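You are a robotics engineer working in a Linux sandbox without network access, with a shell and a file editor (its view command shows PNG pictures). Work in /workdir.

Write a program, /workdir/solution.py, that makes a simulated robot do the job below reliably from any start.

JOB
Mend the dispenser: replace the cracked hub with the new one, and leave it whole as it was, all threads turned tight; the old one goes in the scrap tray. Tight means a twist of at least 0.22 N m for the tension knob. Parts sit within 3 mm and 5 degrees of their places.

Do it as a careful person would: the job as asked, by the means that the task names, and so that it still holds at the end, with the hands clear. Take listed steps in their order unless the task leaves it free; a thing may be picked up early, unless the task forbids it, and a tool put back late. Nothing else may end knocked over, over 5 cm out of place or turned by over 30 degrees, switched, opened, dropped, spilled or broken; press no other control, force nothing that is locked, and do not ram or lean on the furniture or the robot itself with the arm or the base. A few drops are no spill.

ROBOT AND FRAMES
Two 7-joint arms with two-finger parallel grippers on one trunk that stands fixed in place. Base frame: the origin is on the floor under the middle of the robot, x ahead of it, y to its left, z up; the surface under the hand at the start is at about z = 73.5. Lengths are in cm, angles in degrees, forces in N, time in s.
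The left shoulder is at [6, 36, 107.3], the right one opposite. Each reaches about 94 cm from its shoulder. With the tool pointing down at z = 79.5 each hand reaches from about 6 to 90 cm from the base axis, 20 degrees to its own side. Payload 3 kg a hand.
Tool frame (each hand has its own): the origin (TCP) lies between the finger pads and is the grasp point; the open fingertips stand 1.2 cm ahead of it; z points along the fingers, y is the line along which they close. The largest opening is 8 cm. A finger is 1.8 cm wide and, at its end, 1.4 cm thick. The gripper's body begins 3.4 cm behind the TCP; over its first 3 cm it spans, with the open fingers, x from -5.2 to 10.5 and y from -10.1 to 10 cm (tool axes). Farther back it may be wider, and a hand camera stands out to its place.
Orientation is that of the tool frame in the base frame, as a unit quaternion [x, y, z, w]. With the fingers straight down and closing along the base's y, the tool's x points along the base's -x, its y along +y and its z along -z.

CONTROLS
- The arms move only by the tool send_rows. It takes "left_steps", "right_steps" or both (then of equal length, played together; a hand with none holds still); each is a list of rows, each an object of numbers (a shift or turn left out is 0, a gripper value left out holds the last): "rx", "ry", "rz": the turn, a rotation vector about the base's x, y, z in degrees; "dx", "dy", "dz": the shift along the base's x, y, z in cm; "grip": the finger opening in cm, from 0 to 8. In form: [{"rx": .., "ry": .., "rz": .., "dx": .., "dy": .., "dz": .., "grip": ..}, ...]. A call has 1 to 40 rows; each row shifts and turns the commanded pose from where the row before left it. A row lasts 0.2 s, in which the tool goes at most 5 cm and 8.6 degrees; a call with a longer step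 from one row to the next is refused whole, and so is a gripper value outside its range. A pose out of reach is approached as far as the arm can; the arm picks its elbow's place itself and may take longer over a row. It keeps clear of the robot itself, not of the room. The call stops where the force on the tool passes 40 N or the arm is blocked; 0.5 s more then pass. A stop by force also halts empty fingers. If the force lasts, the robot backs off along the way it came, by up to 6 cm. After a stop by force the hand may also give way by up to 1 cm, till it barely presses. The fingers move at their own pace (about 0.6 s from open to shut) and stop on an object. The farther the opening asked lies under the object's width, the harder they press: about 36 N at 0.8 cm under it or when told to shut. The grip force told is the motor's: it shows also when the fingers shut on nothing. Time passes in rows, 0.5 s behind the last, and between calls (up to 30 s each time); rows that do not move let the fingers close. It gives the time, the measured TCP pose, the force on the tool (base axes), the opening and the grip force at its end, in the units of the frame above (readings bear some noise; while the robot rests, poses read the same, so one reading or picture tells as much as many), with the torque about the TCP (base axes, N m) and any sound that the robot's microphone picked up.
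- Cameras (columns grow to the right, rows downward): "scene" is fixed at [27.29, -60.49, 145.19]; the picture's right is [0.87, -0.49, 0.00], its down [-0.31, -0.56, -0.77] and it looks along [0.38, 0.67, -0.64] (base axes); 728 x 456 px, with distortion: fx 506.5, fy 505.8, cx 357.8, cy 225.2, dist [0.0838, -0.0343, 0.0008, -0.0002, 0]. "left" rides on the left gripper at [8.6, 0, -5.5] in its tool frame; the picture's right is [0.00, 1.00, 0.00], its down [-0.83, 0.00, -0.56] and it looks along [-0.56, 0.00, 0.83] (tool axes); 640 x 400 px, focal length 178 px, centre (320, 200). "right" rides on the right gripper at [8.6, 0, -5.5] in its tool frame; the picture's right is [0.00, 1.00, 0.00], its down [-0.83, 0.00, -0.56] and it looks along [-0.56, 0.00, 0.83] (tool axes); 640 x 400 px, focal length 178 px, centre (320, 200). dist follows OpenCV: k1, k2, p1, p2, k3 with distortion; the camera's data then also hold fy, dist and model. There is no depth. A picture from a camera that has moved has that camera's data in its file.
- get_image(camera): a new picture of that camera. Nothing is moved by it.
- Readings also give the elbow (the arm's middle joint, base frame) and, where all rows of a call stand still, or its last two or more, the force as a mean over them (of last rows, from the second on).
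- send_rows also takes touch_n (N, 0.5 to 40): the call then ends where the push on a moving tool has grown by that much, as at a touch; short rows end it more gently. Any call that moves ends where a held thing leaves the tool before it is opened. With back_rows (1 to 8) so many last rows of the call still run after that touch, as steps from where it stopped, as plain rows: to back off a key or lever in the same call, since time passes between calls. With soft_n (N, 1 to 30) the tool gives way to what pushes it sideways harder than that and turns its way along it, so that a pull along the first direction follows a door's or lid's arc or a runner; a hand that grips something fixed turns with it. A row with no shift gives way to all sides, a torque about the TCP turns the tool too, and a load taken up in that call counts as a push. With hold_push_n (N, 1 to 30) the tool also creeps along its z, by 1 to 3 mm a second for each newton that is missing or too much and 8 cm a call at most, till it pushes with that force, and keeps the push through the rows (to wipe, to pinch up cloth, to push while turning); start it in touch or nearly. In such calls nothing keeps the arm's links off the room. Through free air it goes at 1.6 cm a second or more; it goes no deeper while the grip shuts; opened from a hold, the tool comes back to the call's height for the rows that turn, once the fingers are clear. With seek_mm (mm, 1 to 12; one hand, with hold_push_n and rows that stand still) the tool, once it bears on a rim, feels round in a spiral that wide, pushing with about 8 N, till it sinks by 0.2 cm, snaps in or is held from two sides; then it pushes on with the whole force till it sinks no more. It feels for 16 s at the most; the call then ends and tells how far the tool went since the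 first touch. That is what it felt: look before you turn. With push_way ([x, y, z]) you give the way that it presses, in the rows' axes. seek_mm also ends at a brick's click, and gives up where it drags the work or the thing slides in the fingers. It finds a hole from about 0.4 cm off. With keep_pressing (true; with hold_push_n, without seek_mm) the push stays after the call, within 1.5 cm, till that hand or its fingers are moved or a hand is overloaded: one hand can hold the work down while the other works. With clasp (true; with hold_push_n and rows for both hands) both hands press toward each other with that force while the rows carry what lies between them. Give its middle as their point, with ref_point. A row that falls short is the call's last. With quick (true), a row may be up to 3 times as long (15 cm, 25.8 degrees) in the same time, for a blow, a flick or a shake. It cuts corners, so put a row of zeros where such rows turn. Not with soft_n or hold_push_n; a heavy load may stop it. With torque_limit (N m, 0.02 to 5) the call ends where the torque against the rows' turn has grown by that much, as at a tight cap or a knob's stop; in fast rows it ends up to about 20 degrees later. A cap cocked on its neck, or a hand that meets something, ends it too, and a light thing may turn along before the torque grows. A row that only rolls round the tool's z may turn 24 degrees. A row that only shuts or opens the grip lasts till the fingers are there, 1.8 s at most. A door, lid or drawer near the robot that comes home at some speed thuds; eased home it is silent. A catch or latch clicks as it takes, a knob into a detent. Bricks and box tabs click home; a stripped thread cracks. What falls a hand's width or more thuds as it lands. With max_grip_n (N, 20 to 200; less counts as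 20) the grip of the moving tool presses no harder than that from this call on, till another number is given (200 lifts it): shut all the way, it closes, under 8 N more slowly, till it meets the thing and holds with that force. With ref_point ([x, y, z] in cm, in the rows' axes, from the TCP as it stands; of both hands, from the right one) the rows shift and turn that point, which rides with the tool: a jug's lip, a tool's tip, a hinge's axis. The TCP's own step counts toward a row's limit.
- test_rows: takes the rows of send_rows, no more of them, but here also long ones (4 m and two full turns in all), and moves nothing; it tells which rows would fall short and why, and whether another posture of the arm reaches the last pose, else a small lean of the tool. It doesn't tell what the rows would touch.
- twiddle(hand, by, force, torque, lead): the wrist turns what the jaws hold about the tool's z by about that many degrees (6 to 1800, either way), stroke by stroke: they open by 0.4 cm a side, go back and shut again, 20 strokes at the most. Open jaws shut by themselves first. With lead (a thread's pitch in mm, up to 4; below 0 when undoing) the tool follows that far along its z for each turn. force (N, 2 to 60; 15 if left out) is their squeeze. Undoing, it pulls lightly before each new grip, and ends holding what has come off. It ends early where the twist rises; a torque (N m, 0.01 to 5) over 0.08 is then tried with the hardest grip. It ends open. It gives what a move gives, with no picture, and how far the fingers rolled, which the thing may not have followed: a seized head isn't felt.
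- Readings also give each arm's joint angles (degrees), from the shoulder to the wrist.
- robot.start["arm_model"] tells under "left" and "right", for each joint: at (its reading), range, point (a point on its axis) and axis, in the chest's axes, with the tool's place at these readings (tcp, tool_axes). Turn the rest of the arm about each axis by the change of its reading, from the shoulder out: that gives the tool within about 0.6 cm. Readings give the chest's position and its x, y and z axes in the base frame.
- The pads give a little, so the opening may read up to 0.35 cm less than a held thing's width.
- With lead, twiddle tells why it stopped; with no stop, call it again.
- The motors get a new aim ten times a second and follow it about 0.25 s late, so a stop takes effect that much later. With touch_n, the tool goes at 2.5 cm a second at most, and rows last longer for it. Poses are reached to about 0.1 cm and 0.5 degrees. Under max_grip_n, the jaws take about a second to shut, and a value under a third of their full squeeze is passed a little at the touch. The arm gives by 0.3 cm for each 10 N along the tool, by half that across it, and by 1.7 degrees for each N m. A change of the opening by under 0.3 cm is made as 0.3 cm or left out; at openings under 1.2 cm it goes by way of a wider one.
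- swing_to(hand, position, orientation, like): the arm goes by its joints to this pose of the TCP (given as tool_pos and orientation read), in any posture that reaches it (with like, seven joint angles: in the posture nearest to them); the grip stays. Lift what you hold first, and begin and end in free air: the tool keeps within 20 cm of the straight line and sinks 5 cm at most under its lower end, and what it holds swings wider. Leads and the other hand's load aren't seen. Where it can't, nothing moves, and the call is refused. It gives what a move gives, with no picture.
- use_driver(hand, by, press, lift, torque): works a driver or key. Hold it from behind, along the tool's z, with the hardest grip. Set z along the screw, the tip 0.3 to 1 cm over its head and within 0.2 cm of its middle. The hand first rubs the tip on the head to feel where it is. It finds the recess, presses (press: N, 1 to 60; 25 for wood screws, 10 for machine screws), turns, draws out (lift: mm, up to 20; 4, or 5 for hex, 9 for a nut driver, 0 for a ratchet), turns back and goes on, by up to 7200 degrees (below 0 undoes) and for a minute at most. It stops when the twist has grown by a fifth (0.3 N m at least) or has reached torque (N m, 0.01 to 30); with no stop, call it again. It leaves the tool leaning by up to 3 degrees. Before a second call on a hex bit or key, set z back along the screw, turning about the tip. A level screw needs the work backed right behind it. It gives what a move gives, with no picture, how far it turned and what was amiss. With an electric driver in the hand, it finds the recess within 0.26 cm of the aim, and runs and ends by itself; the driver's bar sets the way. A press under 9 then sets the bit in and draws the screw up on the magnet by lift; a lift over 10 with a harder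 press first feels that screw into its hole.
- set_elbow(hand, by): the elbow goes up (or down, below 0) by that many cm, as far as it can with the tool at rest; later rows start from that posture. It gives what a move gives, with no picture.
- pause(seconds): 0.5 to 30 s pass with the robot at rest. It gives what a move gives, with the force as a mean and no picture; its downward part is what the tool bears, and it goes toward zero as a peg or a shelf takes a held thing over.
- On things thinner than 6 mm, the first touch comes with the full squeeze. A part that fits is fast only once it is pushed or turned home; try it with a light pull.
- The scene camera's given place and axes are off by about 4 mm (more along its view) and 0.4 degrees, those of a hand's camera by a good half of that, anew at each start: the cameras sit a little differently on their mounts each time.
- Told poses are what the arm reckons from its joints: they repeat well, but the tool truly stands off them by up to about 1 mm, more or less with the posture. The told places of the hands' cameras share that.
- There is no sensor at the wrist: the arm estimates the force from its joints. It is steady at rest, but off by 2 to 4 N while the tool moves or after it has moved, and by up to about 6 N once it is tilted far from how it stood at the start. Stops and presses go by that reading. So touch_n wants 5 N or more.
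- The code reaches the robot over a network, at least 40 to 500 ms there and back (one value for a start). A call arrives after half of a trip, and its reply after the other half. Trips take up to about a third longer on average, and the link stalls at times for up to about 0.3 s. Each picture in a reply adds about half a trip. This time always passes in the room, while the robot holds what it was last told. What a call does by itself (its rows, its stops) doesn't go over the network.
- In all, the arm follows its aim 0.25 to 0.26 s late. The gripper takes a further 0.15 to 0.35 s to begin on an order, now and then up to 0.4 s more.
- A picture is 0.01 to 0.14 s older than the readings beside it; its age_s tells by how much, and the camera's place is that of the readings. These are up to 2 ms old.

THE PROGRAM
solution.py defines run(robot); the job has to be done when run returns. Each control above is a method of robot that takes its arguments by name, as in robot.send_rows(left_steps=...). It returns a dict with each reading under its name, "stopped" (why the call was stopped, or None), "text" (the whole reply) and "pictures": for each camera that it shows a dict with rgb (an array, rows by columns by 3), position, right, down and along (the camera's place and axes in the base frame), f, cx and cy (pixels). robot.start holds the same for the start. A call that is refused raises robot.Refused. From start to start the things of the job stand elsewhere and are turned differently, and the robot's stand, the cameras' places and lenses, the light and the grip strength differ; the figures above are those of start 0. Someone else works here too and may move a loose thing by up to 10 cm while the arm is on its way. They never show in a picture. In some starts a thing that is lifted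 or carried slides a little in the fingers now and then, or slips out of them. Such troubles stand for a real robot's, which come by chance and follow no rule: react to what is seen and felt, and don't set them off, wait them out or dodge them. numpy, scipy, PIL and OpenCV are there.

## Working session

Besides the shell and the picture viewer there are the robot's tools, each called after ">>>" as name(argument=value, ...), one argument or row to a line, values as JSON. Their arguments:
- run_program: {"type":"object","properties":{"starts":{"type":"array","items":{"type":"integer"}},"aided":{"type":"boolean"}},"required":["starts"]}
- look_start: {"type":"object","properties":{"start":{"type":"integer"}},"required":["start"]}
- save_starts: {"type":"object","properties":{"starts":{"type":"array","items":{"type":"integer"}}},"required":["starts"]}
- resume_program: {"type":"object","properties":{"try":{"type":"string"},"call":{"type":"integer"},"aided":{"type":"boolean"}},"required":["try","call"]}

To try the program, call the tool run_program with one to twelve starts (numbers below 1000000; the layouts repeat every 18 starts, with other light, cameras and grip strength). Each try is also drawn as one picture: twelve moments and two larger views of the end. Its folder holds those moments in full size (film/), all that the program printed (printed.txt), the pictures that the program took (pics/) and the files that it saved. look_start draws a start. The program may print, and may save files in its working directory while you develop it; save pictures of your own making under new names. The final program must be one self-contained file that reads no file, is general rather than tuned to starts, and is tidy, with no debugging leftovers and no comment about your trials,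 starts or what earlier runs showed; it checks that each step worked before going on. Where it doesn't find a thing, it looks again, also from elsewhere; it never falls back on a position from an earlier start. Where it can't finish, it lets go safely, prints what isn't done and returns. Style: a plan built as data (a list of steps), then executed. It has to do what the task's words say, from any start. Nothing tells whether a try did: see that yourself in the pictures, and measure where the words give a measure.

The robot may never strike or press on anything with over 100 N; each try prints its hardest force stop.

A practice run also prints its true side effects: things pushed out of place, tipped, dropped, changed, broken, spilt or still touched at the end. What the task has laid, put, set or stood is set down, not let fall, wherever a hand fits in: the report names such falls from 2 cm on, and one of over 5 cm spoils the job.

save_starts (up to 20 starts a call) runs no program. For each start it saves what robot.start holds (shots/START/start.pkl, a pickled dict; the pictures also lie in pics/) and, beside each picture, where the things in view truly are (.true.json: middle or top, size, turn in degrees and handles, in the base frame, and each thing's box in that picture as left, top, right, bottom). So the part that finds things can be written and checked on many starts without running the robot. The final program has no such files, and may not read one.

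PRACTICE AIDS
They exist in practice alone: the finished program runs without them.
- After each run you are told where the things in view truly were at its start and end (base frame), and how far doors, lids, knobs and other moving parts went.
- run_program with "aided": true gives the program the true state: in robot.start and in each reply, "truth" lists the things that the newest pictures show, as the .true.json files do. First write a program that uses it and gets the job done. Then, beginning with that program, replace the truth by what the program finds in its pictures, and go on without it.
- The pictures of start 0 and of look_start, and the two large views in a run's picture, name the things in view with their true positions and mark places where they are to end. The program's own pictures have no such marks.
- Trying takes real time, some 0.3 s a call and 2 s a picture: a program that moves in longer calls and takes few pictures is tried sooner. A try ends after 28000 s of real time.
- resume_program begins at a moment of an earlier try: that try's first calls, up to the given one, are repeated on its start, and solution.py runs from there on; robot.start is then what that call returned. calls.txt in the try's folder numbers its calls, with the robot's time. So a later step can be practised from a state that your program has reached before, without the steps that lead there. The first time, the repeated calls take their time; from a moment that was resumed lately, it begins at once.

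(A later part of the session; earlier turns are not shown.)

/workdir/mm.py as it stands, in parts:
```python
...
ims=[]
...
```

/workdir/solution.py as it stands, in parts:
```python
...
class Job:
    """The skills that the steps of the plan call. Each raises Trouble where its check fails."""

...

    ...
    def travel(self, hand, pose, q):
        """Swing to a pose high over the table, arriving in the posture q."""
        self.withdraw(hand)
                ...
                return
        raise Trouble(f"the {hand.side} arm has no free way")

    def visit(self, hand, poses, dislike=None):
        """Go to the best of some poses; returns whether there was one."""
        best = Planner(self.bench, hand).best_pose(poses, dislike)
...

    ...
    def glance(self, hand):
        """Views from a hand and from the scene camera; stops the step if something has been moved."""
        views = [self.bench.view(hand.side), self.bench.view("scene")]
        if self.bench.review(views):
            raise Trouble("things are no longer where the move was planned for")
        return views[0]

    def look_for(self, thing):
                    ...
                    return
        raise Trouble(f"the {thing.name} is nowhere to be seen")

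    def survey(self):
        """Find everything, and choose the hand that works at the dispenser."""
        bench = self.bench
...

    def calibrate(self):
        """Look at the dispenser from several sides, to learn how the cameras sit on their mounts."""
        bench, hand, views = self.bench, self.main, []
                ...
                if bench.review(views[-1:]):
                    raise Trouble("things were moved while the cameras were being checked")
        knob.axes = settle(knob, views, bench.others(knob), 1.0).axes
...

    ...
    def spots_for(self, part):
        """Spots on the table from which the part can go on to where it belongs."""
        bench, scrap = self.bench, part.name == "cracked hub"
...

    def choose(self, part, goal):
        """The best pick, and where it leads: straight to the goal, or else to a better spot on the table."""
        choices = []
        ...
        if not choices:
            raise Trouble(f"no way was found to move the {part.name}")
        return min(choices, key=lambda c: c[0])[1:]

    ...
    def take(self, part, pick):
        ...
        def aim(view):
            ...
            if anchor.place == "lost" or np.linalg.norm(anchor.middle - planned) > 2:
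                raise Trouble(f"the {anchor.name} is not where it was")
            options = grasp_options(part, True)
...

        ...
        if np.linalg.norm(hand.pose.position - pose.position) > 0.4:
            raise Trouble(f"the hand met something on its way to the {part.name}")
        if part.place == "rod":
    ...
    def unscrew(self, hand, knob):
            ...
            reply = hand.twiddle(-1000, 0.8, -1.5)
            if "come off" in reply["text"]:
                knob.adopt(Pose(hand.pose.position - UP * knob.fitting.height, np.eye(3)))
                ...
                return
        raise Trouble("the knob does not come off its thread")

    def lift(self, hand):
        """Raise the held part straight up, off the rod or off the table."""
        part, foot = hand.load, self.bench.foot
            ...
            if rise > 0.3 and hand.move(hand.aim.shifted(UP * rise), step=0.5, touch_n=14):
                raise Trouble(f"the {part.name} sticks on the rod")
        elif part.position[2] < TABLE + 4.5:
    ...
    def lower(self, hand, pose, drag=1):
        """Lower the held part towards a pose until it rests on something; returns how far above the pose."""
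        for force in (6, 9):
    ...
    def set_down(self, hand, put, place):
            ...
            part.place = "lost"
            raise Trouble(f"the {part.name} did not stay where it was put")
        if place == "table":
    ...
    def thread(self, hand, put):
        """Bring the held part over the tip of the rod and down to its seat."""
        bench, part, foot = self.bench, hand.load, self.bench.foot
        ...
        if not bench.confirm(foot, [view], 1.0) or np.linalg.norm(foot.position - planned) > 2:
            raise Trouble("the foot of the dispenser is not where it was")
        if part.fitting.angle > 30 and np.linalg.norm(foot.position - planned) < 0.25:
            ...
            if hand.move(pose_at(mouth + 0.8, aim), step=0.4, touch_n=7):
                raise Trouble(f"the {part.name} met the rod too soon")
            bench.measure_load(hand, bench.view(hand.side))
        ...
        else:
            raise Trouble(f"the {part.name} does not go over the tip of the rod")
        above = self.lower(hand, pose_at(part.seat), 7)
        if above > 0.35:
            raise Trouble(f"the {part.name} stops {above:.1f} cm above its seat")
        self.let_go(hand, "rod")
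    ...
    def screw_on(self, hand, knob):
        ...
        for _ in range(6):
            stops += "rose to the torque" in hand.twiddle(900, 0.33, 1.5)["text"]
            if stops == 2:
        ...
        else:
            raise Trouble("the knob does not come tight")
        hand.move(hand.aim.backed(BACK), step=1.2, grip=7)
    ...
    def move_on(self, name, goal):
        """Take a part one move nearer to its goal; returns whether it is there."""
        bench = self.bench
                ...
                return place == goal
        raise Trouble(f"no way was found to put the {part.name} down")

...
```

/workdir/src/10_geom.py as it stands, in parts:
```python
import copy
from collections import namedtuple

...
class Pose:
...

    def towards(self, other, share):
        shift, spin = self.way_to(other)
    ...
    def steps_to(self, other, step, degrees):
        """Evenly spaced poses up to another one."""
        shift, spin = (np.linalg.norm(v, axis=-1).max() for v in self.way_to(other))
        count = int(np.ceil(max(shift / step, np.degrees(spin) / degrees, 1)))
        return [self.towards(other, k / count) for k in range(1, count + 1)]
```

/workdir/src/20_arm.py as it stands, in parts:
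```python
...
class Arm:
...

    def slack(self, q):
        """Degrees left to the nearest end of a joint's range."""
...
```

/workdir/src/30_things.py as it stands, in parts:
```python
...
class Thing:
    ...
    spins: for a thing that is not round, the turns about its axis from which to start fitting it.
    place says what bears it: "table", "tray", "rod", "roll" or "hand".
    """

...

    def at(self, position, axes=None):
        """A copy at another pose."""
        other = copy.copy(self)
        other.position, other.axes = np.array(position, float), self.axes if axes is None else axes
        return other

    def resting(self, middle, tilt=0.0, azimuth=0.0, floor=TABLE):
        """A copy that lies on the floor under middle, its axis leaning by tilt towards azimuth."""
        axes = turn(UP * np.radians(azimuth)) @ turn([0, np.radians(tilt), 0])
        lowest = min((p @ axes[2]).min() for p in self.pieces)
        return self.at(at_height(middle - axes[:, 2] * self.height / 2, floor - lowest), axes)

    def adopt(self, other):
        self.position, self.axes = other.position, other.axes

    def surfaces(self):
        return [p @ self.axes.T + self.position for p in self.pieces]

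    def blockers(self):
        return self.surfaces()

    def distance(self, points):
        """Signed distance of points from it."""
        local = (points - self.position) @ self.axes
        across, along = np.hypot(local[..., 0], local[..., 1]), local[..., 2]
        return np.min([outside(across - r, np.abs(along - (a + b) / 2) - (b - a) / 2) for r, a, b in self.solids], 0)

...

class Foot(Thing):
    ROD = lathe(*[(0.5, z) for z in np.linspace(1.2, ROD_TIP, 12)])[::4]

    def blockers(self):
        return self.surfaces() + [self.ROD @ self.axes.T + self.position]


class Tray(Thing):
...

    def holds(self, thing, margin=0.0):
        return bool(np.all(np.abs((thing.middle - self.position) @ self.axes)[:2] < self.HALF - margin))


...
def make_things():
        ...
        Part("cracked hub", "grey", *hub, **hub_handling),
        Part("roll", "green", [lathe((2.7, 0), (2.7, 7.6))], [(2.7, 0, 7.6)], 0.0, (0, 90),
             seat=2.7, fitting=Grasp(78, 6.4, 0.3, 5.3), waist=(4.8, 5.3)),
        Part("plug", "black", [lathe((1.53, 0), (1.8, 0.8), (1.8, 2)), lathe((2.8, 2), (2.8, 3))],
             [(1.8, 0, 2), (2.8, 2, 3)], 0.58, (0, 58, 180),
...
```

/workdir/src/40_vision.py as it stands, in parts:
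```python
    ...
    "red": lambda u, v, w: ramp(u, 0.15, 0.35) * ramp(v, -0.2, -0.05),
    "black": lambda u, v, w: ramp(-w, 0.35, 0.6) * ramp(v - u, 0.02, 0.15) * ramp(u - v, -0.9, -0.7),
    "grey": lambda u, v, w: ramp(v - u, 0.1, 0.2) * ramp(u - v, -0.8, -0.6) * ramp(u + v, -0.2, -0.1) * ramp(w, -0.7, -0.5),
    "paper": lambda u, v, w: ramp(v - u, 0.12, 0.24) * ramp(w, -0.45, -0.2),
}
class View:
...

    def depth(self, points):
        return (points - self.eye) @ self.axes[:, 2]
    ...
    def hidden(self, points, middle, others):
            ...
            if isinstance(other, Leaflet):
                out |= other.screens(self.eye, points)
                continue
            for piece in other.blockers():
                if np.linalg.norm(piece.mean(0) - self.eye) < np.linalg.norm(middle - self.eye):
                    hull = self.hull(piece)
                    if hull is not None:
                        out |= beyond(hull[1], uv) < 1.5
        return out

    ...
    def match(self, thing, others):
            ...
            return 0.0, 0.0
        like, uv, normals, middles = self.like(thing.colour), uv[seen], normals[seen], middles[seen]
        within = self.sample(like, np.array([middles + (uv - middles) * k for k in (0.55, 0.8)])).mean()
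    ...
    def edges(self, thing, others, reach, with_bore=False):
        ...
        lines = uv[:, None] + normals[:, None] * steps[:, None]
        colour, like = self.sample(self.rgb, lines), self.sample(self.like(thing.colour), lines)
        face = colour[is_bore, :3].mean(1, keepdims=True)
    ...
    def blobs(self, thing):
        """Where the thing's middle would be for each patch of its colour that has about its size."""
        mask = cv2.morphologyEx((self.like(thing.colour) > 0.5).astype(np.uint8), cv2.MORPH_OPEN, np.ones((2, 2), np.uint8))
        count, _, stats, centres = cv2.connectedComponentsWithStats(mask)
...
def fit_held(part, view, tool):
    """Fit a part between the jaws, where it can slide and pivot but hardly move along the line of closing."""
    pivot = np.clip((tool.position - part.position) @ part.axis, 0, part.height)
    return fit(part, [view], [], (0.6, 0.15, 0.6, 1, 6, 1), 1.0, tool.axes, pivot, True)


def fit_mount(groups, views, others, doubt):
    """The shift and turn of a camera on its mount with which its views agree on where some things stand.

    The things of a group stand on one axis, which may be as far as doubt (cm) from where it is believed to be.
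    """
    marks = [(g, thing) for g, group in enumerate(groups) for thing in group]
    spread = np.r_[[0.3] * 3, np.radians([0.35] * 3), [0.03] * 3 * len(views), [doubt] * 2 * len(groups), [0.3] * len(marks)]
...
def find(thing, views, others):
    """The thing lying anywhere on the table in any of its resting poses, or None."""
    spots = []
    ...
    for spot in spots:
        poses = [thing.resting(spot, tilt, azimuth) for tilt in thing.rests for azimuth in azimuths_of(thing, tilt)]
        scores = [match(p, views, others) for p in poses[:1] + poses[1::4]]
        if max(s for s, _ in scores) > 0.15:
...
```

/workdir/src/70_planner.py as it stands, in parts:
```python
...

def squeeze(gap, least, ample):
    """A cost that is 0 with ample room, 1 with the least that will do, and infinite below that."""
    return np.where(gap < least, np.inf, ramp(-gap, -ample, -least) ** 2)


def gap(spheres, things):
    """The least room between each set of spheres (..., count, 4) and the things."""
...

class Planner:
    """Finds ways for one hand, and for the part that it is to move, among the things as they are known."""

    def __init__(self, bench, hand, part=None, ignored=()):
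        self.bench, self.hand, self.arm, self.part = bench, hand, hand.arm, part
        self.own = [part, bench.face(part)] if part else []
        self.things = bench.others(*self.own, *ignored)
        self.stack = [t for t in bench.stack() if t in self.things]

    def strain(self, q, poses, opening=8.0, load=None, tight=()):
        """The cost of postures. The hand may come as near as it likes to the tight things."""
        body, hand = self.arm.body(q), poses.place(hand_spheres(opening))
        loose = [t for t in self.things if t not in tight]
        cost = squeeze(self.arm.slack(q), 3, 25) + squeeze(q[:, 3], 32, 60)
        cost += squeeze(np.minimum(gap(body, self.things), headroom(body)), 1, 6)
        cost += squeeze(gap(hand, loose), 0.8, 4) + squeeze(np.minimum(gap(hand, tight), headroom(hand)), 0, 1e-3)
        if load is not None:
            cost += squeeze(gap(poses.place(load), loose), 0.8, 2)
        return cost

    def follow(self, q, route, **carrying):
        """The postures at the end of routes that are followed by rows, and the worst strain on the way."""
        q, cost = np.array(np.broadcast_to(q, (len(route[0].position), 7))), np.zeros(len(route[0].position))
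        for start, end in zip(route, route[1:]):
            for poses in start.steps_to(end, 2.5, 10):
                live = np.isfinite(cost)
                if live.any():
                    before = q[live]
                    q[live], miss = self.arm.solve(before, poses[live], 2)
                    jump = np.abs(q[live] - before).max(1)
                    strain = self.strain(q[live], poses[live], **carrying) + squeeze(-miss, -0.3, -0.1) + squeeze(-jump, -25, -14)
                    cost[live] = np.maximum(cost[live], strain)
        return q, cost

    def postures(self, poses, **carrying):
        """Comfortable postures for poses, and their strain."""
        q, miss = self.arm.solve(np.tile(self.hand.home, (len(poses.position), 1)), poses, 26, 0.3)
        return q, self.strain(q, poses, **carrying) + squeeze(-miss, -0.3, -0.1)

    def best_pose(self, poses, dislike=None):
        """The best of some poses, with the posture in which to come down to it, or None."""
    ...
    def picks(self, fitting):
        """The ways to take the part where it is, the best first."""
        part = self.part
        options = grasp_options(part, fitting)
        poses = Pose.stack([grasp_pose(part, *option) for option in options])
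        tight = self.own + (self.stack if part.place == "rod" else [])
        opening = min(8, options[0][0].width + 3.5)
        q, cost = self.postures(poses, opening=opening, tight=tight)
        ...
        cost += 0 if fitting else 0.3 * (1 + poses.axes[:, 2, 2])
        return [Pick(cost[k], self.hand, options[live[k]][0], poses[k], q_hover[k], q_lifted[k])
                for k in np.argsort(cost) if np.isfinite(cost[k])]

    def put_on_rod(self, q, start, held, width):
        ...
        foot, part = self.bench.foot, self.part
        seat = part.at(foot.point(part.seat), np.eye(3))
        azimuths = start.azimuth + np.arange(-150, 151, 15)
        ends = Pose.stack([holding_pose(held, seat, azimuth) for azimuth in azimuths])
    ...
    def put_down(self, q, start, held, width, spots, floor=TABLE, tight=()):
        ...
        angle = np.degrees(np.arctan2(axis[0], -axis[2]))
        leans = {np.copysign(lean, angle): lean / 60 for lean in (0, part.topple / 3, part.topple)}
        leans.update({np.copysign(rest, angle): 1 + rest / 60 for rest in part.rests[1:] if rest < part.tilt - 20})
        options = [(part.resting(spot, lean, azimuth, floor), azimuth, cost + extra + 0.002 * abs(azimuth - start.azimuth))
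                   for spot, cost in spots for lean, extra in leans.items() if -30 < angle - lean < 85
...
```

```bash
cd /workdir; cat > t14.py <<'E'
from dev import *
class Fake:
    def __init__(s,st): s.start=st
st,T=load(5); job=Job(Fake(st)); b=job.bench; job.park=lambda h:None; job.survey()
print(b.leaflet.position,bearing(b.leaflet.axes[:,0]),b.tray.position)
part=b.things['cracked hub']; part.place='table'; part.adopt(part.resting(np.array([53,-13,75.])))
hand=b.hands[1]; pl=Planner(b,hand,part)
for ang in (-24,0,15,30,42):
  for lean in (0,26,-26):
    g=Grasp(ang,2.55,0.2,3.55); held=grasp_pose(part,g,0).inner(part.pose)
    azs=np.arange(-180,180,30)
    P=Pose.stack([holding_pose(held,part.resting(b.tray.position,lean,a,TABLE+0.4),a) for a in azs])
    q,miss=pl.arm.solve(np.tile(hand.home,(len(azs),1)),P,26,0.3)
    body,h=pl.arm.body(q),P.place(hand_spheres(5.5))
    c=pl.postures(P,opening=5.5,tight=[b.tray])[1]
    k=np.argmin(np.where(np.isfinite(c),c,99)-0.001*q[:,3])
    print(ang,lean,'n ok',np.isfinite(c).sum(),'best az',azs[k],'c %.2f'%c[k],'slack %.0f elbow %.0f miss %.2f'%(pl.arm.slack(q)[k],q[k,3],miss[k]),'body',gap(body,pl.things)[k].round(1),'leaf',gap(h,[b.leaflet])[k].round(1),'tray',gap(h,[b.tray])[k].round(1), 'leafgaps',gap(h,[b.leaflet]).round(0).astype(int))
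E
python3 t14.py; python3 mm.py "[('013_start5',n) for n in (142,143,)]" 2 0.9
```

```text
[97.8  8.3 73.5] 1.5000000000000002 [85.80055559 -7.38857829 73.5       ]
-24 0 n ok 3 best az -150 c 0.06 slack 25 elbow 53 miss 0.00 body 11.1 leaf 9.9 tray 0.9 leafgaps [11 10  7  5  5  3  2  3  5  5  7 10]
-24 26 n ok 0 best az -180 c inf slack 23 elbow 70 miss 0.00 body 9.6 leaf 12.2 tray 1.4 leafgaps [12 11  8  5  4  1 -1  1  3  5  8 11]
-24 -26 n ok 0 best az 60 c inf slack 0 elbow 49 miss 11.02 body 14.8 leaf 6.8 tray 1.2 leafgaps [10  9  6  6  7  8  7  8  7  6  6  8]
0 0 n ok 0 best az 60 c inf slack 0 elbow 48 miss 11.52 body 13.7 leaf 6.0 tray 1.0 leafgaps [10  9  6  5  6  7  5  6  6  5  6  8]
0 26 n ok 4 best az -150 c 0.00 slack 29 elbow 60 miss 0.00 body 12.0 leaf 10.7 tray 1.5 leafgaps [12 11  8  6  5  3  1  3  5  5  7 11]
0 -26 n ok 3 best az 0 c 0.02 slack 27 elbow 56 miss 0.00 body 12.4 leaf 11.5 tray 2.2 leafgaps [ 7  7  5  5  7 11 11 11  8  6  5  7]
15 0 n ok 0 best az 60 c inf slack 0 elbow 43 miss 5.39 body 12.9 leaf 6.6 tray 0.9 leafgaps [8 8 5 5 6 9 8 9 7 5 5 7]
15 26 n ok 0 best az 0 c inf slack 29 elbow 48 miss 9.48 body 14.8 leaf 3.7 tray 2.4 leafgaps [12 11  7  6  6  5  4  5  6  6  7 10]
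15 -26 n ok 3 best az 0 c 0.00 slack 30 elbow 62 miss 0.00 body 10.7 leaf 12.2 tray 0.7 leafgaps [ 4  4  4  5  8 11 12 11  8  5  4  4]
30 0 n ok 3 best az 0 c 0.02 slack 26 elbow 56 miss 0.00 body 10.8 leaf 11.3 tray 1.0 leafgaps [ 7  6  5  5  7 10 11 10  7  5  4  6]
30 26 n ok 0 best az 60 c inf slack 0 elbow 47 miss 9.99 body 14.6 leaf 6.4 tray 1.2 leafgaps [10  9  6  6  6  8  6  7  6  6  6  9]
30 -26 n ok 2 best az 60 c 0.00 slack 28 elbow 59 miss 0.00 body 9.4 leaf 8.5 tray 0.1 leafgaps [ 1  1  3  4  7 11 12 11  8  5  3  2]
42 0 n ok 2 best az 0 c 0.00 slack 27 elbow 59 miss 0.00 body 9.4 leaf 11.3 tray 0.0 leafgaps [ 4  4  4  4  7 10 11 10  7  5  4  4]
42 26 n ok 0 best az -30 c inf slack 23 elbow 41 miss 2.24 body 14.0 leaf 9.4 tray 2.2 leafgaps [9 9 6 6 7 9 9 9 7 6 6 8]
42 -26 n ok 0 best az 0 c inf slack 28 elbow 60 miss 0.00 body 7.5 leaf 12.2 tray -0.1 leafgaps [-2  0  1  4  7 11 12 11  8  4  2  0]
```

View /workdir/v/z.png

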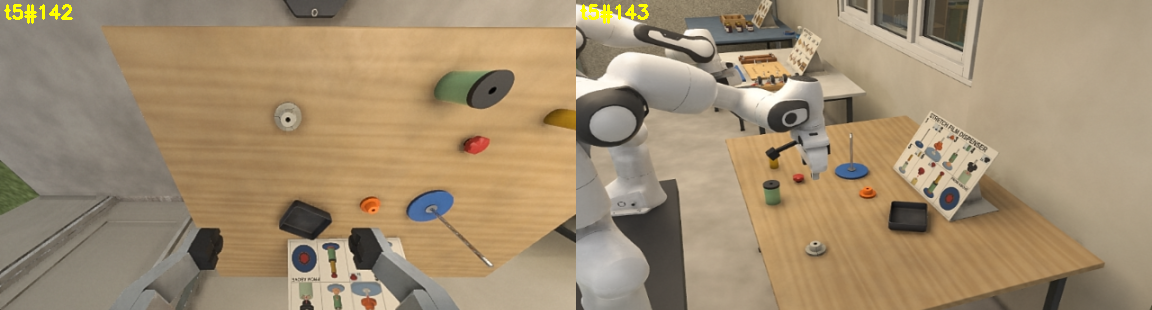

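```bash
cd /workdir; cat > t15.py <<'E'
from rl import *
E=[];H=[]
for run in sorted(glob.glob('runs/013_start*')):
    run=run[5:]; out,view=load_log(run); e=[];h=[]
    for n in out:
        v=view(n); T=true_things(v)
        if 'tray' not in T: continue
        tr=T['tray']; hub=T.get('cracked hub'); others=[o for k,o in T.items() if k not in('tray','cracked hub')]
        if v.match(tr,others)[1]<0.5: continue
        g=np.array([[x,y,0.4] for x in np.linspace(-5.5,5.5,12) for y in np.linspace(-4.5,4.5,10)])@tr.axes.T+tr.position
        intray=hub is not None and tr.holds(hub) and hub.position[2]<74.5
        if hub is not None and not intray and np.linalg.norm(hub.position-tr.position)<15: continue
        if not intray:
            g=g[~v.hidden(g,tr.middle,others)]
            if len(g)>40: e.append((np.percentile(v.sample(v.tone,v.project(g))[:,2],90),v.camera[0]))
        else:
            p=lathe((2.4,1),(1.2,3))[::3]+hub.position; p=p[~v.hidden(p,hub.middle,others)]
            if len(p)>15: h.append((np.median(v.sample(v.tone,v.project(p))[:,2]),v.camera[0]))
    f=lambda a,c:np.round(np.percentile([x for x,k in a if (k=='s')==c] or [9],[0,50,100]),2)
    print(run,'floor90 hand',f(e,False),'scene',f(e,True),' hub hand',f(h,False),'scene',f(h,True))
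L=pickle.load(open('runs/013_start11/log.pkl','rb')); st=L[0][2]; r=L[137][2]
S={}
for h in('left','right'):
    a=Arm(st['arm_model'][h],np.array(st['chest position']),st['chest axes']); q=r[h+'_joint angles']; S[h]=np.vstack([a.body(q)[0],a.pose(q)[0].place(hand_spheres(8))])
D=np.linalg.norm(S['left'][:,None,:3]-S['right'][:,:3],axis=2)-S['left'][:,3:]-S['right'][:,3]; i,j=np.unravel_index(D.argmin(),D.shape); print(D.min(),i,j,S['left'][i],S['right'][j],r['text'][-300:])
E
python3 t15.py
```

```text
013_start10 floor90 hand [-0.72 -0.68 -0.63] scene [-0.53 -0.53 -0.53]  hub hand [0.03 0.2  0.24] scene [0.07 0.11 0.14]
013_start11 floor90 hand [-0.74 -0.69 -0.63] scene [-0.66 -0.63 -0.6 ]  hub hand [0.02 0.05 0.09] scene [-0.52 -0.44 -0.41]
013_start12 floor90 hand [-0.76 -0.73 -0.63] scene [-0.69 -0.62 -0.58]  hub hand [-0.19  0.06  0.22] scene [0.1  0.15 0.24]
013_start13 floor90 hand [-0.89 -0.81 -0.71] scene [-0.75 -0.71 -0.68]  hub hand [9. 9. 9.] scene [9. 9. 9.]
013_start2 floor90 hand [-0.73 -0.7  -0.66] scene [-0.8  -0.77 -0.76]  hub hand [-0.94  0.15  0.23] scene [-0.24 -0.23  0.09]
013_start3 floor90 hand [9. 9. 9.] scene [9. 9. 9.]  hub hand [0.11 0.11 0.11] scene [-0.09 -0.05 -0.02]
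013_start4 floor90 hand [-0.75 -0.69 -0.53] scene [-0.8  -0.73 -0.69]  hub hand [0.19 0.24 0.32] scene [-0.27 -0.16 -0.14]
013_start5 floor90 hand [-0.8  -0.69 -0.57] scene [-0.72 -0.7  -0.63]  hub hand [9. 9. 9.] scene [9. 9. 9.]
013_start6 floor90 hand [-0.75 -0.7  -0.63] scene [-0.58 -0.58 -0.58]  hub hand [-0.02  0.14  0.21] scene [0.06 0.2  0.22]
013_start7 floor90 hand [-0.7  -0.58 -0.53] scene [-0.55 -0.52 -0.47]  hub hand [-0.08  0.07  0.27] scene [-0.18 -0.07  0.  ]
013_start8 floor90 hand [-0.82 -0.72 -0.71] scene [-0.67 -0.67 -0.67]  hub hand [-0.57 -0.05  0.22] scene [-0.4  -0.4  -0.38]
013_start9 floor90 hand [-0.77 -0.56 -0.38] scene [-0.58 -0.56 -0.55]  hub hand [-0.08  0.21  0.27] scene [0.21 0.21 0.21]
2.1836736322356067 15 0 [ 19.52263674 -30.25743715 110.18514728   5.3       ] [  5.99164745 -36.01017285 107.2991749    7.5       ] width: 5.57
right_grasp_force: 0.0
right_joint angles: [-14.5, -31.0, -22.2, 148.7, 4.2, 61.5, -95.9]
right_elbow: [-4.2, -36.61, 138.3]
left joints allow a turn about the tool's z of: [160.0, -110.0]
chest position: [0.0, -0.01, 107.3]
chest axes: [[1.0, 0.0, 0.0], [0.0, 1.0, 0.0], [0.0, 0.0, 1.0]]
```

```bash
cd /workdir; cat > t16.py <<'E'
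import pickle,glob,sys,numpy as np
for f in sorted(glob.glob(sys.argv[1]+'*/log.pkl')):
    L=pickle.load(open(f,'rb')); seq=[]; last=None
    for n,(name,kw,r) in enumerate(L):
        if name in('get_image','start'):
            t=next((t for t in r.get('truth',[]) if t['name']=='dispenser foot'),None)
            if t:
                x=(round(t['centre'][0],1),round(t['centre'][1],1),t['yaw'])
                if x!=last: seq.append((n,)+x)
                last=x
    print(f.split('/')[1],seq)
E
python3 t16.py runs/013; grep -B6 -A3 'lower.*-0.85' runs/013_start10/dev.txt | cut -c1-200; python3 - <<'E'
import pickle
L=pickle.load(open('/workdir/runs/013_start2/log.pkl','rb'))
print(L[218][2].keys()); print([t for t in L[214][2]['truth'] if 'knob' in t['name']])
E
```

```text
013_start10 [(0, 60.4, 8.1, -114.0)]
013_start11 [(0, 69.2, 10.0, -72.0)]
013_start12 [(0, 64.2, 8.3, -99.0)]
013_start13 [(0, 67.2, -1.6, -73.0)]
013_start2 [(0, 63.7, 6.6, -17.0)]
013_start3 [(0, 73.9, 25.3, -88.0), (34, 74.0, 25.3, -88.0)]
013_start4 [(0, 55.7, 17.2, -76.0), (186, 55.7, 17.1, -76.0)]
013_start5 [(0, 80.2, 32.2, -134.0), (35, 80.2, 32.2, -133.0)]
013_start6 [(0, 72.2, 19.6, -145.0), (35, 72.2, 19.6, -144.0)]
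013_start7 [(0, 64.2, 13.0, -104.0)]
013_start8 [(0, 68.7, 19.6, -71.0)]
013_start9 [(0, 69.6, 21.2, -121.0), (35, 69.6, 21.2, -120.0)]
   measure_load [0.0s] #92 True in hand [-2.46  0.02  1.37] axis [67.5  0. ] cracked hub [60.23  8.21 96.65] tilt 0.3 err [-0.07  0.11 -0.05] ttilt 0
   plan_put [0.3s] cracked hub->tray cost 0.69 az -105 spot [ 55.9 -26.2  76.6] tilt 26
#93 t344 send_rows l 31 {} -> [55.89, -26.43, 82.96] F[0.2, 1.1, -2.3] Mz0.11 w3.54 
   measure_load [0.0s] #95 True in hand [-2.45  0.01  1.37] axis [67.4  0.1] cracked hub [ 55.88 -26.17  81.66] tilt 25.8 err [-0.02  0.13  0.06] ttilt 26
#96 t346 send_rows l 9 {'touch_n': 7} -> [55.88, -26.46, 78.51] F[-0.2, 0.1, -0.8] Mz0.2 w3.54 
#97 t349 send_rows l 11 {'touch_n': 6} -> [55.87, -26.44, 77.01] F[-0.3, -0.3, 1.5] Mz0.1 w3.49 
   lower [0.0s] -0.85
#98 t350 send_rows l 1 {} -> [55.88, -26.43, 76.99] F[-0.1, 0.1, 0.9] Mz0.05 w5.58 
#99 t352 send_rows l 6 {} -> [56.91, -22.57, 81.48] F[0.6, -1.0, -1.1] Mz0.03 w5.58 
   confirm [0.0s] #100 True m[0.66 2.  ] cracked hub [ 55.81 -26.37  75.4 ] tilt 0.0 err [-0.09  0.03  0.  ] ttilt 0
dict_keys(['stopped', 'text', 'time_s', 'left_tool_pos', 'left_orientation', 'left_wrist_force', 'left_mean force', 'left_moment', 'left_gripper_width', 'left_grasp_force', 'left_joint angles', 'left_elbow', 'right_tool_pos', 'right_orientation', 'right_wrist_force', 'right_mean force', 'right_moment', 'right_gripper_width', 'right_grasp_force', 'right_joint angles', 'right_elbow', 'chest position', 'chest axes', 'fingers rolled', 'strokes', 'truth', 'pictures'])
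[{'name': 'tension knob', 'centre': [63.5, 6.6, 95.2], 'size': [4.3, 4.3, 2.7], 'yaw': -17.0, 'tilt': 1, 'foot_top_z': [93.8, 96.6]}]
```

```bash
cd /workdir; cat ed.py build.sh; cp -r src src_v13; cat > e1.py <<'E'
from ed import *
sub('src/30_things.py',
('''    place says what bears it: "table", "tray", "rod", "roll" or "hand".
''','''    place says what bears it: "table", "tray", "rod", "roll" or "hand"; or it is "lost".
'''),
('''    def at(self, position, axes=None):
        """A copy at another pose."""
        other = copy.copy(self)
        other.position, other.axes = np.array(position, float), self.axes if axes is None else axes
        return other
''','''    def at(self, position, axes=None):
        """A copy at another pose."""
        other = copy.copy(self)
        other.position, other.axes = np.array(position, float), self.axes if axes is None else axes
        return other

    def on(self, place):
        """A copy that something else bears."""
        other = copy.copy(self)
        other.place = place
        return other

    def reversed(self):
        """A copy turned end for end."""
        return self.at(self.point(self.height), self.axes * [1, -1, -1])
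'''),
('''    def blockers(self):
        return self.surfaces()

''','''    def blockers(self):
        return self.surfaces()

    def floor(self, point):
        """The height at which something rests that comes down on it at that point."""
        return TABLE

'''),
('''class Foot(Thing):
    ROD = lathe(*[(0.5, z) for z in np.linspace(1.2, ROD_TIP, 12)])[::4]

    def blockers(self):
        return self.surfaces() + [self.ROD @ self.axes.T + self.position]
''','''class Plug(Part):
    """The plug, whose cone can't be seen while it sits in the roll."""
    IN_ROLL = 5.6

    def surfaces(self):
        return super().surfaces()[self.place in ("roll", "rod"):]


class Foot(Thing):
    ROD = lathe(*[(0.5, z) for z in np.linspace(1.2, ROD_TIP, 12)])[::4]

    def blockers(self):
        return self.surfaces() + [self.ROD @ self.axes.T + self.position]

    def floor(self, point):
        return TABLE + self.height * (np.linalg.norm((point - self.position)[:2]) < self.radius)
'''),
('''    def holds(self, thing, margin=0.0):
        return bool(np.all(np.abs((thing.middle - self.position) @ self.axes)[:2] < self.HALF - margin))
''','''    def holds(self, point):
        return bool(np.all(np.abs((point - self.position) @ self.axes) < [*self.HALF, self.height + 1]))

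    def floor(self, point):
        return TABLE + self.FLOOR * self.holds(point)
'''),
('''Part("roll", "green",''','''Part("roll", "film",'''),
('''Part("plug", "black",''','''Plug("plug", "black",'''),
)
sub('src/40_vision.py',
('''    "black": lambda u, v, w: ramp(-w, 0.35, 0.6) * ramp(v - u, 0.02, 0.15) * ramp(u - v, -0.9, -0.7),
    "grey": lambda u, v, w: ramp(v - u, 0.1, 0.2) * ramp(u - v, -0.8, -0.6) * ramp(u + v, -0.2, -0.1) * ramp(w, -0.7, -0.5),
''','''    "neutral": lambda u, v, w: ramp(v - u, 0.06, 0.19) * ramp(u - v, -0.85, -0.65) * ramp(u + v, -0.2, -0.1),
    "black": lambda u, v, w: COLOURS["neutral"](u, v, w) * ramp(-w, 0.15, 0.42),
    "grey": lambda u, v, w: COLOURS["neutral"](u, v, w) * ramp(w, -0.7, -0.5),
    "pale": lambda u, v, w: COLOURS["neutral"](u, v, w) * ramp(w, -0.42, -0.22),
    "film": lambda u, v, w: np.maximum(COLOURS["green"](u, v, w), 0.6 * COLOURS["black"](u, v, w)),
'''),
('''    def depth(self, points):''','''    def like_thing(self, thing):
        """As like; in the tray, whose floor is a dark grey too, only a pale grey counts."""
        return self.like("pale" if (thing.colour, thing.place) == ("grey", "tray") else thing.colour)

    def depth(self, points):'''),
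('''                out |= other.screens(self.eye, points)
                continue
            for piece in other.blockers():
                if np.linalg.norm(piece.mean(0) - self.eye) < np.linalg.norm(middle - self.eye):
                    hull = self.hull(piece)
                    if hull is not None:
                        out |= beyond(hull[1], uv) < 1.5
''','''                out |= other.screens(self.eye, points)
            elif not (isinstance(other, Tray) and other.holds(middle)):
                for piece in other.blockers():
                    nearer = np.linalg.norm(piece.mean(0) - self.eye) < np.linalg.norm(middle - self.eye)
                    hull = self.hull(piece) if nearer else None
                    if hull is not None:
                        out |= (beyond(hull[1], uv) < 1.5) & (points[:, 2] < piece[:, 2].max() - 0.05)
'''),
('like, uv, normals, middles = self.like(thing.colour),','like, uv, normals, middles = self.like_thing(thing),'),
('self.sample(self.like(thing.colour), lines)','self.sample(self.like_thing(thing), lines)'),
('(self.like(thing.colour) > 0.5)','(self.like_thing(thing) > 0.5)'),
('''    """Fit a part between the jaws, where it can slide and pivot but hardly move along the line of closing."""
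    pivot = np.clip((tool.position - part.position) @ part.axis, 0, part.height)
    return fit(part, [view], [], (0.6, 0.15, 0.6, 1, 6, 1), 1.0, tool.axes, pivot, True)
''','''    """Fit a part between the jaws, where it can slide and pivot but hardly move along the line of closing.

    It is taken to have stayed as it was unless another pose fits clearly better.
    """
    pivot = np.clip((tool.position - part.position) @ part.axis, 0, part.height)
    still = fit(part, [view], [], (0.2, 0.1, 0.2, 0.5, 1, 0.5), 0.25, tool.axes, pivot, True)
    slid = [fit(part.at(part.position + UP * z), [view], [], (0.6, 0.15, 0.6, 1, 6, 1), 1.0, tool.axes, pivot, True)
            for z in (0, -0.8, 0.8)]
    best = max(slid, key=lambda result: result[1])
    return best if best[1] > still[1] + 0.06 else still
'''),
('''    """The thing lying anywhere on the table in any of its resting poses, or None."""''','''    """The thing lying anywhere on the table, the foot or the tray in any of its resting poses, or None."""'''),
('''        poses = [thing.resting(spot, tilt, azimuth) for tilt in thing.rests for azimuth in azimuths_of(thing, tilt)]
''','''        floor = max([TABLE] + [other.floor(spot) for other in others if isinstance(thing, Part)])
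        poses = [thing.resting(spot, tilt, azimuth, floor) for tilt in thing.rests for azimuth in azimuths_of(thing, tilt)]
'''),
)
E
python3 e1.py; cat > t17.py <<'E'
# replay in-hand fits of logged runs: old loose fit against the new one, errors against truth
from rl import *
import re
res=[]
for run in sorted(glob.glob(sys.argv[1]+'*')):
    run=run[5:]; out,view=load_log(run); prev=None
    for l in open(f'runs/{run}/dev.txt'):
        if 'choose' in l: prev=None
        m=re.search(r'measure_load \S+ #(\d+) (\w+) in hand \[(.*?)\] axis \[(.*?)\] (.*?) \[',l)
        if not m or m[5]=='cracked hub': continue
        n=int(m[1]); n=n if out[n][0]!='scene' else n-1
        v=view(n,MOUNT[out[n][0]]) if 0 else None
        mo=np.zeros(6)
        for k in open(f'runs/{run}/dev.txt'):
            if k.startswith('MOUNT '+out[n][0]): mo=np.array(eval(k.split(' ',2)[2])); mo[3:]=np.radians(mo[3:])
        v=view(n,mo); t=v.truth.get(TN[m[5]])
        X=make_things()[m[5]]
        if prev is None:
            if not t: continue
            X.axes=np.eye(3); X.position=np.array(t['centre'])-UP*X.height/2
        else: X.adopt(v.tool.outer(prev))
        f,share=fit_held(X,v,v.tool); g=v.tool.inner(f.pose)
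        if prev is not None:
            res.append((run[-2:],n,m[5],share,np.linalg.norm(f.middle-X.middle),angle_between(f.axis,X.axis),*(f.middle-t['centre'] if t else [0,0,0]),f.tilt-t['tilt'] if t else 0))
        prev=g
for k in('knob','grip','plug','new hub'):
    A=np.array([r[3:] for r in res if r[2]==k]); print(k,len(A),'share',np.percentile(A[:,0],[0,10,50]).round(2),'dpos',np.percentile(A[:,1],[50,90,100]).round(2),'dang',np.percentile(A[:,2],[50,90,100]).round(1),'err rms',np.sqrt((A[:,3:]**2).mean(0)).round(2),'max',np.abs(A[:,3:]).max(0).round(2))
for r in res:
    if r[4]>0.15 or r[5]>2 or r[3]<0.5: print(r[:3],np.round(r[3:],2))
E
python3 t17.py runs/013
```

```text
def sub(f,*pairs):
    f='/workdir/'+f; s=open(f).read()
    for a,b in pairs:
        assert s.count(a)==1,(f,a,s.count(a)); s=s.replace(a,b)
    open(f,'w').write(s)
def cut(f,a,b,new):
    f='/workdir/'+f; s=open(f).read(); i=s.index(a); j=s.index(b,i) if b else len(s)
    open(f,'w').write(s[:i]+new+s[j:])
#!/bin/bash
cd /workdir; cat src/[0-9]*.py > solution.py; [ "$1" = dev ] && cat devtail.py >> solution.py; python3 -c "import ast;ast.parse(open('/workdir/solution.py').read())"; wc -l solution.py
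knob 39 share [0.83 0.87 0.89] dpos [0.01 0.03 0.05] dang [0.1 0.2 0.4] err rms [0.08 0.05 0.05 0.51] max [0.15 0.13 0.1  0.92]
grip 36 share [0.75 0.77 0.93] dpos [0.02 0.07 0.11] dang [0.1 0.5 1. ] err rms [0.12 0.11 0.06 0.67] max [0.23 0.2  0.12 0.94]
plug 32 share [0.77 0.87 0.97] dpos [0.01 0.13 0.17] dang [0.1 0.3 0.9] err rms [0.07 0.07 0.05 0.59] max [0.15 0.14 0.12 1.05]
new hub 25 share [0.8  0.93 0.99] dpos [0.01 0.03 0.04] dang [0.1 0.2 0.6] err rms [0.07 0.1  0.06 0.5 ] max [0.14 0.2  0.12 1.74]
('12', 168, 'plug') [ 0.88  0.16  0.07 -0.06  0.04 -0.01  0.8 ]
('t8', 157, 'plug') [ 0.87  0.17  0.15 -0.05  0.02 -0.04  0.63]
```

```bash
cd /workdir; cat > src/50_hand.py <<'E'
# ---------------------------------------------------------------- driving a hand

class Trouble(Exception):
    """Something went otherwise than it should have."""


class Hand:
    """One arm with its gripper, and the part that it holds.

    rest: the pose and posture in which it waits; shunned: poses that it has failed to reach;
    clear: whether its fingers are away from any part, so that it may rise straight up.
    """

    CAMERA = Pose([8.56, 0, -5.47], np.column_stack([[0, 1, 0], unit([-0.8268, 0, -0.5625]), unit([-0.5625, 0, 0.8268])]))

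    def __init__(self, robot, side):
        start = robot.start
        self.robot, self.side = robot, side
        self.arm = Arm(start["arm_model"][side], np.array(start["chest position"]), start["chest axes"])
        self._read(start)
        self.home, self.aim = self.q, self.pose
        self.rest, self.shunned = (self.pose, self.q), []
        self.load, self.grasp, self.held_width = None, None, 0.0
        self.parked, self.clear = False, True

    def _read(self, reply):
        self.q = np.array(reply[f"{self.side}_joint angles"])
        self.pose = Pose(reply[f"{self.side}_tool_pos"], Rotation.from_quat(reply[f"{self.side}_orientation"]).as_matrix())
        self.width = reply[f"{self.side}_gripper_width"]

    def _call(self, control, **arguments):
        try:
            reply = getattr(self.robot, control)(**arguments)
        except self.robot.Refused as refusal:
            self.aim = self.pose
            raise Trouble(f"{control} was refused: {refusal}") from None
        self._read(reply)
        self.parked = False
        shift, degrees = self.aim.distance_to(self.pose)
        self.aim = self.pose if reply["stopped"] or shift > 0.2 or degrees > 1.2 else self.aim.towards(self.pose, 0.4)
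        return reply

    def fail(self, pose, what):
        self.shunned.append(pose)
        raise Trouble(f"the {self.side} arm {what}")

    def spheres(self):
        return np.vstack([self.arm.body(self.q)[0], self.pose.place(hand_spheres(self.width))])

    def take_pose_from(self, picture):
        """The camera's told pose is steadier than the tool's reading."""
        self.pose = camera_pose(picture).outer(self.CAMERA.inner(Pose(np.zeros(3), np.eye(3))))
        self.aim = self.aim.towards(self.pose, 0.6)

    def move(self, *poses, step=2.5, degrees=6.0, grip=None, **limits):
        """Go in straight lines through the poses; returns whether one of the limits ended the move."""
        path, last = [], self.aim
        for pose in poses:
            path += [last] * (2 * bool(path)) + last.steps_to(pose, step, degrees)
            last = pose
        for first in range(0, len(path), 40):
            rows = []
            for pose in path[first:first + 40]:
                shift, spin = self.aim.way_to(pose)
                rows.append(dict(zip(("dx", "dy", "dz", "rx", "ry", "rz"), np.r_[shift, np.degrees(spin)].tolist())))
                self.aim = pose
            if grip is not None:
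                rows[0]["grip"] = float(min(grip, 8))
            stopped = self._call("send_rows", **{f"{self.side}_steps": rows}, **limits)["stopped"]
            if stopped and "left the tool" in stopped:
                self._call("pause", seconds=1)
                self.check_hold()
                raise Trouble(f"the load of the {self.side} hand has shifted")
            self.check_hold()
            if stopped:
                return True if limits else self.fail(self.pose, f"was {stopped}")
            shift, angle = self.pose.distance_to(pose)
            if shift > 1 or angle > 4:
                self.fail(pose, "fell short of its aim")
        return False

    def roll_to(self, wrist):
        """Roll the tool about its own axis until the last joint reads that angle."""
        by = np.radians(wrist - self.q[6]) * np.sign(self.arm.axes[6] @ self.arm.tool[:, 2])
        self.move(*[Pose(self.aim.position, self.aim.axes @ turn(UP * by * share)) for share in (0.5, 1)], degrees=8)

    def swing(self, pose, q):
        self.shunned.append(pose)
        stopped = self._call("swing_to", hand=self.side, position=pose.position.tolist(),
                             orientation=Rotation.from_matrix(pose.axes).as_quat().tolist(), like=q.tolist())["stopped"]
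        if stopped:
            raise Trouble(f"the {self.side} arm was {stopped}")
        self.shunned.pop()

    def twiddle(self, by, torque, lead):
        return self._call("twiddle", hand=self.side, by=by, force=30, torque=torque, lead=lead)

    def grip(self, width):
        self._call("send_rows", **{f"{self.side}_steps": [{"grip": float(min(width, 8))}]})

    def hold(self, part, width):
        """Shut the jaws on a part that should be that wide."""
        self.grip(0)
        if abs(self.width - width) > 0.55:
            raise Trouble(f"the jaws shut to {self.width:.1f} cm instead of {width:.1f} cm on the {part.name}")
        self.load, self.grasp, self.held_width = part, self.pose.inner(part.pose), self.width
        part.place = "hand"

    def check_hold(self):
        if self.load is None:
            return
        part = self.load
        part.adopt(self.pose.outer(self.grasp))
        if self.width < self.held_width - 1.2:
            self.load, part.place = None, "lost"
            raise Trouble(f"the {part.name} has slipped out of the jaws")

    def release(self, place):
        self.load.place, self.load = place, None
        self.grip(self.held_width + 2)


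E
cat > src/60_bench.py <<'E'
# ---------------------------------------------------------------- what is known of the table

class Bench:
    """The hands and the things, kept up to date from pictures."""

    def __init__(self, robot):
        self.robot = robot
        self.hands = [Hand(robot, side) for side in ("left", "right")]
        self.things = make_things()
        self.mounts = {camera: np.zeros(6) for camera in ("scene", "left", "right")}
        self.rod_azimuth = None
        self.leaflet, self.foot, self.tray, self.scrap, self.roll, self.plug, self.knob = (
            self.things[name] for name in ("leaflet", "foot", "tray", "cracked hub", "roll", "plug", "knob"))

    def partner(self, hand):
        return next(other for other in self.hands if other is not hand)

    def view(self, camera, picture=None):
        picture = picture or self.robot.get_image(camera=camera)["pictures"][camera]
        spheres, fingers = [], np.zeros((0, 4))
        for hand in self.hands:
            if hand.side == camera:
                hand.take_pose_from(picture)
                hand.check_hold()
                fingers = hand.pose.place(finger_spheres(hand.width))
            else:
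                spheres.append(hand.spheres())
        self.restack()
        return View(picture, camera, np.vstack(spheres), self.mounts[camera], fingers)

    def seated(self, part):
        """A copy of a part at its place on the rod."""
        return part.at(self.foot.point(part.seat), np.eye(3)).on("rod")

    def restack(self):
        """Let the parts follow what bears them."""
        for part in self.things.values():
            if part.place == "rod" and self.foot.position is not None:
                part.position = self.foot.point(part.seat)
        if self.plug.place == "roll" and self.roll.position is not None:
            self.plug.adopt(Pose(self.roll.point(Plug.IN_ROLL), self.roll.axes))

    def bearer(self, thing):
        """The roll for the plug that sits in it, else the thing itself."""
        return self.roll if thing.place == "roll" else thing

    def face(self, thing):
        """What shows the pose of a thing best: for the roll, the plug that covers it."""
        return self.plug if thing is self.roll and self.plug.place == "roll" else thing

    def others(self, *things):
        """Every thing of known pose but these."""
        names = [t.name for t in things] + [self.face(t).name for t in things]
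        return [t for t in self.things.values()
                if t.position is not None and self.bearer(t).place != "lost" and t.name not in names]

    def stack(self):
        return [self.foot] + [t for t in self.things.values() if self.bearer(t).place == "rod"]

    def follow(self, thing, fitted):
        """Move a thing as its face has to move to come to the fitted pose."""
        thing.adopt(fitted.pose.outer(self.face(thing).pose.inner(thing.pose)))
        self.restack()

    def shows(self, thing, views):
        """Whether the views show a thing right at its pose; None if they can't tell."""
        score, weight = match(thing, views, self.others(thing))
        return score > 0.35 if weight > 0.15 else None

    def confirm(self, thing, views, play=2.0):
        """Whether the views show a resting thing about where it is believed to be; None if they can't tell.

        If they do, its pose is refined.
        """
        face, others = self.face(thing), self.others(thing)
        if match(face, views, others)[1] < 0.15:
            return None
        fitted = settle(face, views, others, play)
        if match(fitted, views, others)[0] < 0.4:
            return False
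        self.follow(thing, fitted)
        return True

    def locate(self, thing, views):
        """A copy of a thing where the views show it, be that on the rod, in the tray or on the table, or None."""
        if thing is self.leaflet:
            return find_leaflet(thing, views)
        others = self.others(thing, *(self.stack() if thing is self.foot else []))
        if not isinstance(thing, Part):
            return find(thing.on("table"), views, others)
        if self.foot.position is not None and self.shows(self.seated(self.face(thing)), views):
            return self.seated(thing)
        if thing is self.scrap:
            found = find(thing.on("tray"), views, others)
            if found is not None and self.tray.holds(found.middle):
                return found
        return find(thing.on("table"), views, others)

    def search(self, thing, views, reach=np.inf):
        """Look for a thing within reach of where it was; returns whether it was found."""
        found = self.locate(thing, views)
        if found is None or thing.position is not None and np.linalg.norm(found.middle - thing.middle) > reach:
            return False
        if found.tilt == 90 and thing.position is not None and found.axis @ (found.middle - thing.middle) < 0:
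            found = found.reversed()
        thing.adopt(found)
        thing.place = found.place
        self.restack()
        if thing is self.roll and thing.place == "table":
            self.check_plug(views)
        return True

    def check_plug(self, views):
        """See at which end of the roll the plug is, if it is still in it."""
        roll, plug = self.roll, self.plug
        if plug.place != "roll":
            return
        ends = [roll.at(roll.position)] + [roll.reversed()] * (roll.tilt > 10)
        plugs = [settle(plug.at(end.point(Plug.IN_ROLL), end.axes), views, self.others(roll), 1.0) for end in ends]
        scores, weights = np.array([match(p, views, self.others(roll)) for p in plugs]).T
        best = np.argmax(scores)
        roll.adopt(ends[best])
        if scores[best] < 0.4 and weights.min() > 0.15:
            plug.place = "lost"
        self.restack()

    def review(self, views):
        """Follow up the things on the table that are no longer where they were; returns those that moved."""
        moved = []
        for thing in self.others(self.leaflet):
            if thing.place != "table":
                continue
            score, weight = match(self.face(thing), views, self.others(thing))
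            before = thing.middle
            if weight > 0.3 and score < 0.45 and not self.confirm(thing, views):
                self.search(thing, views, 14)
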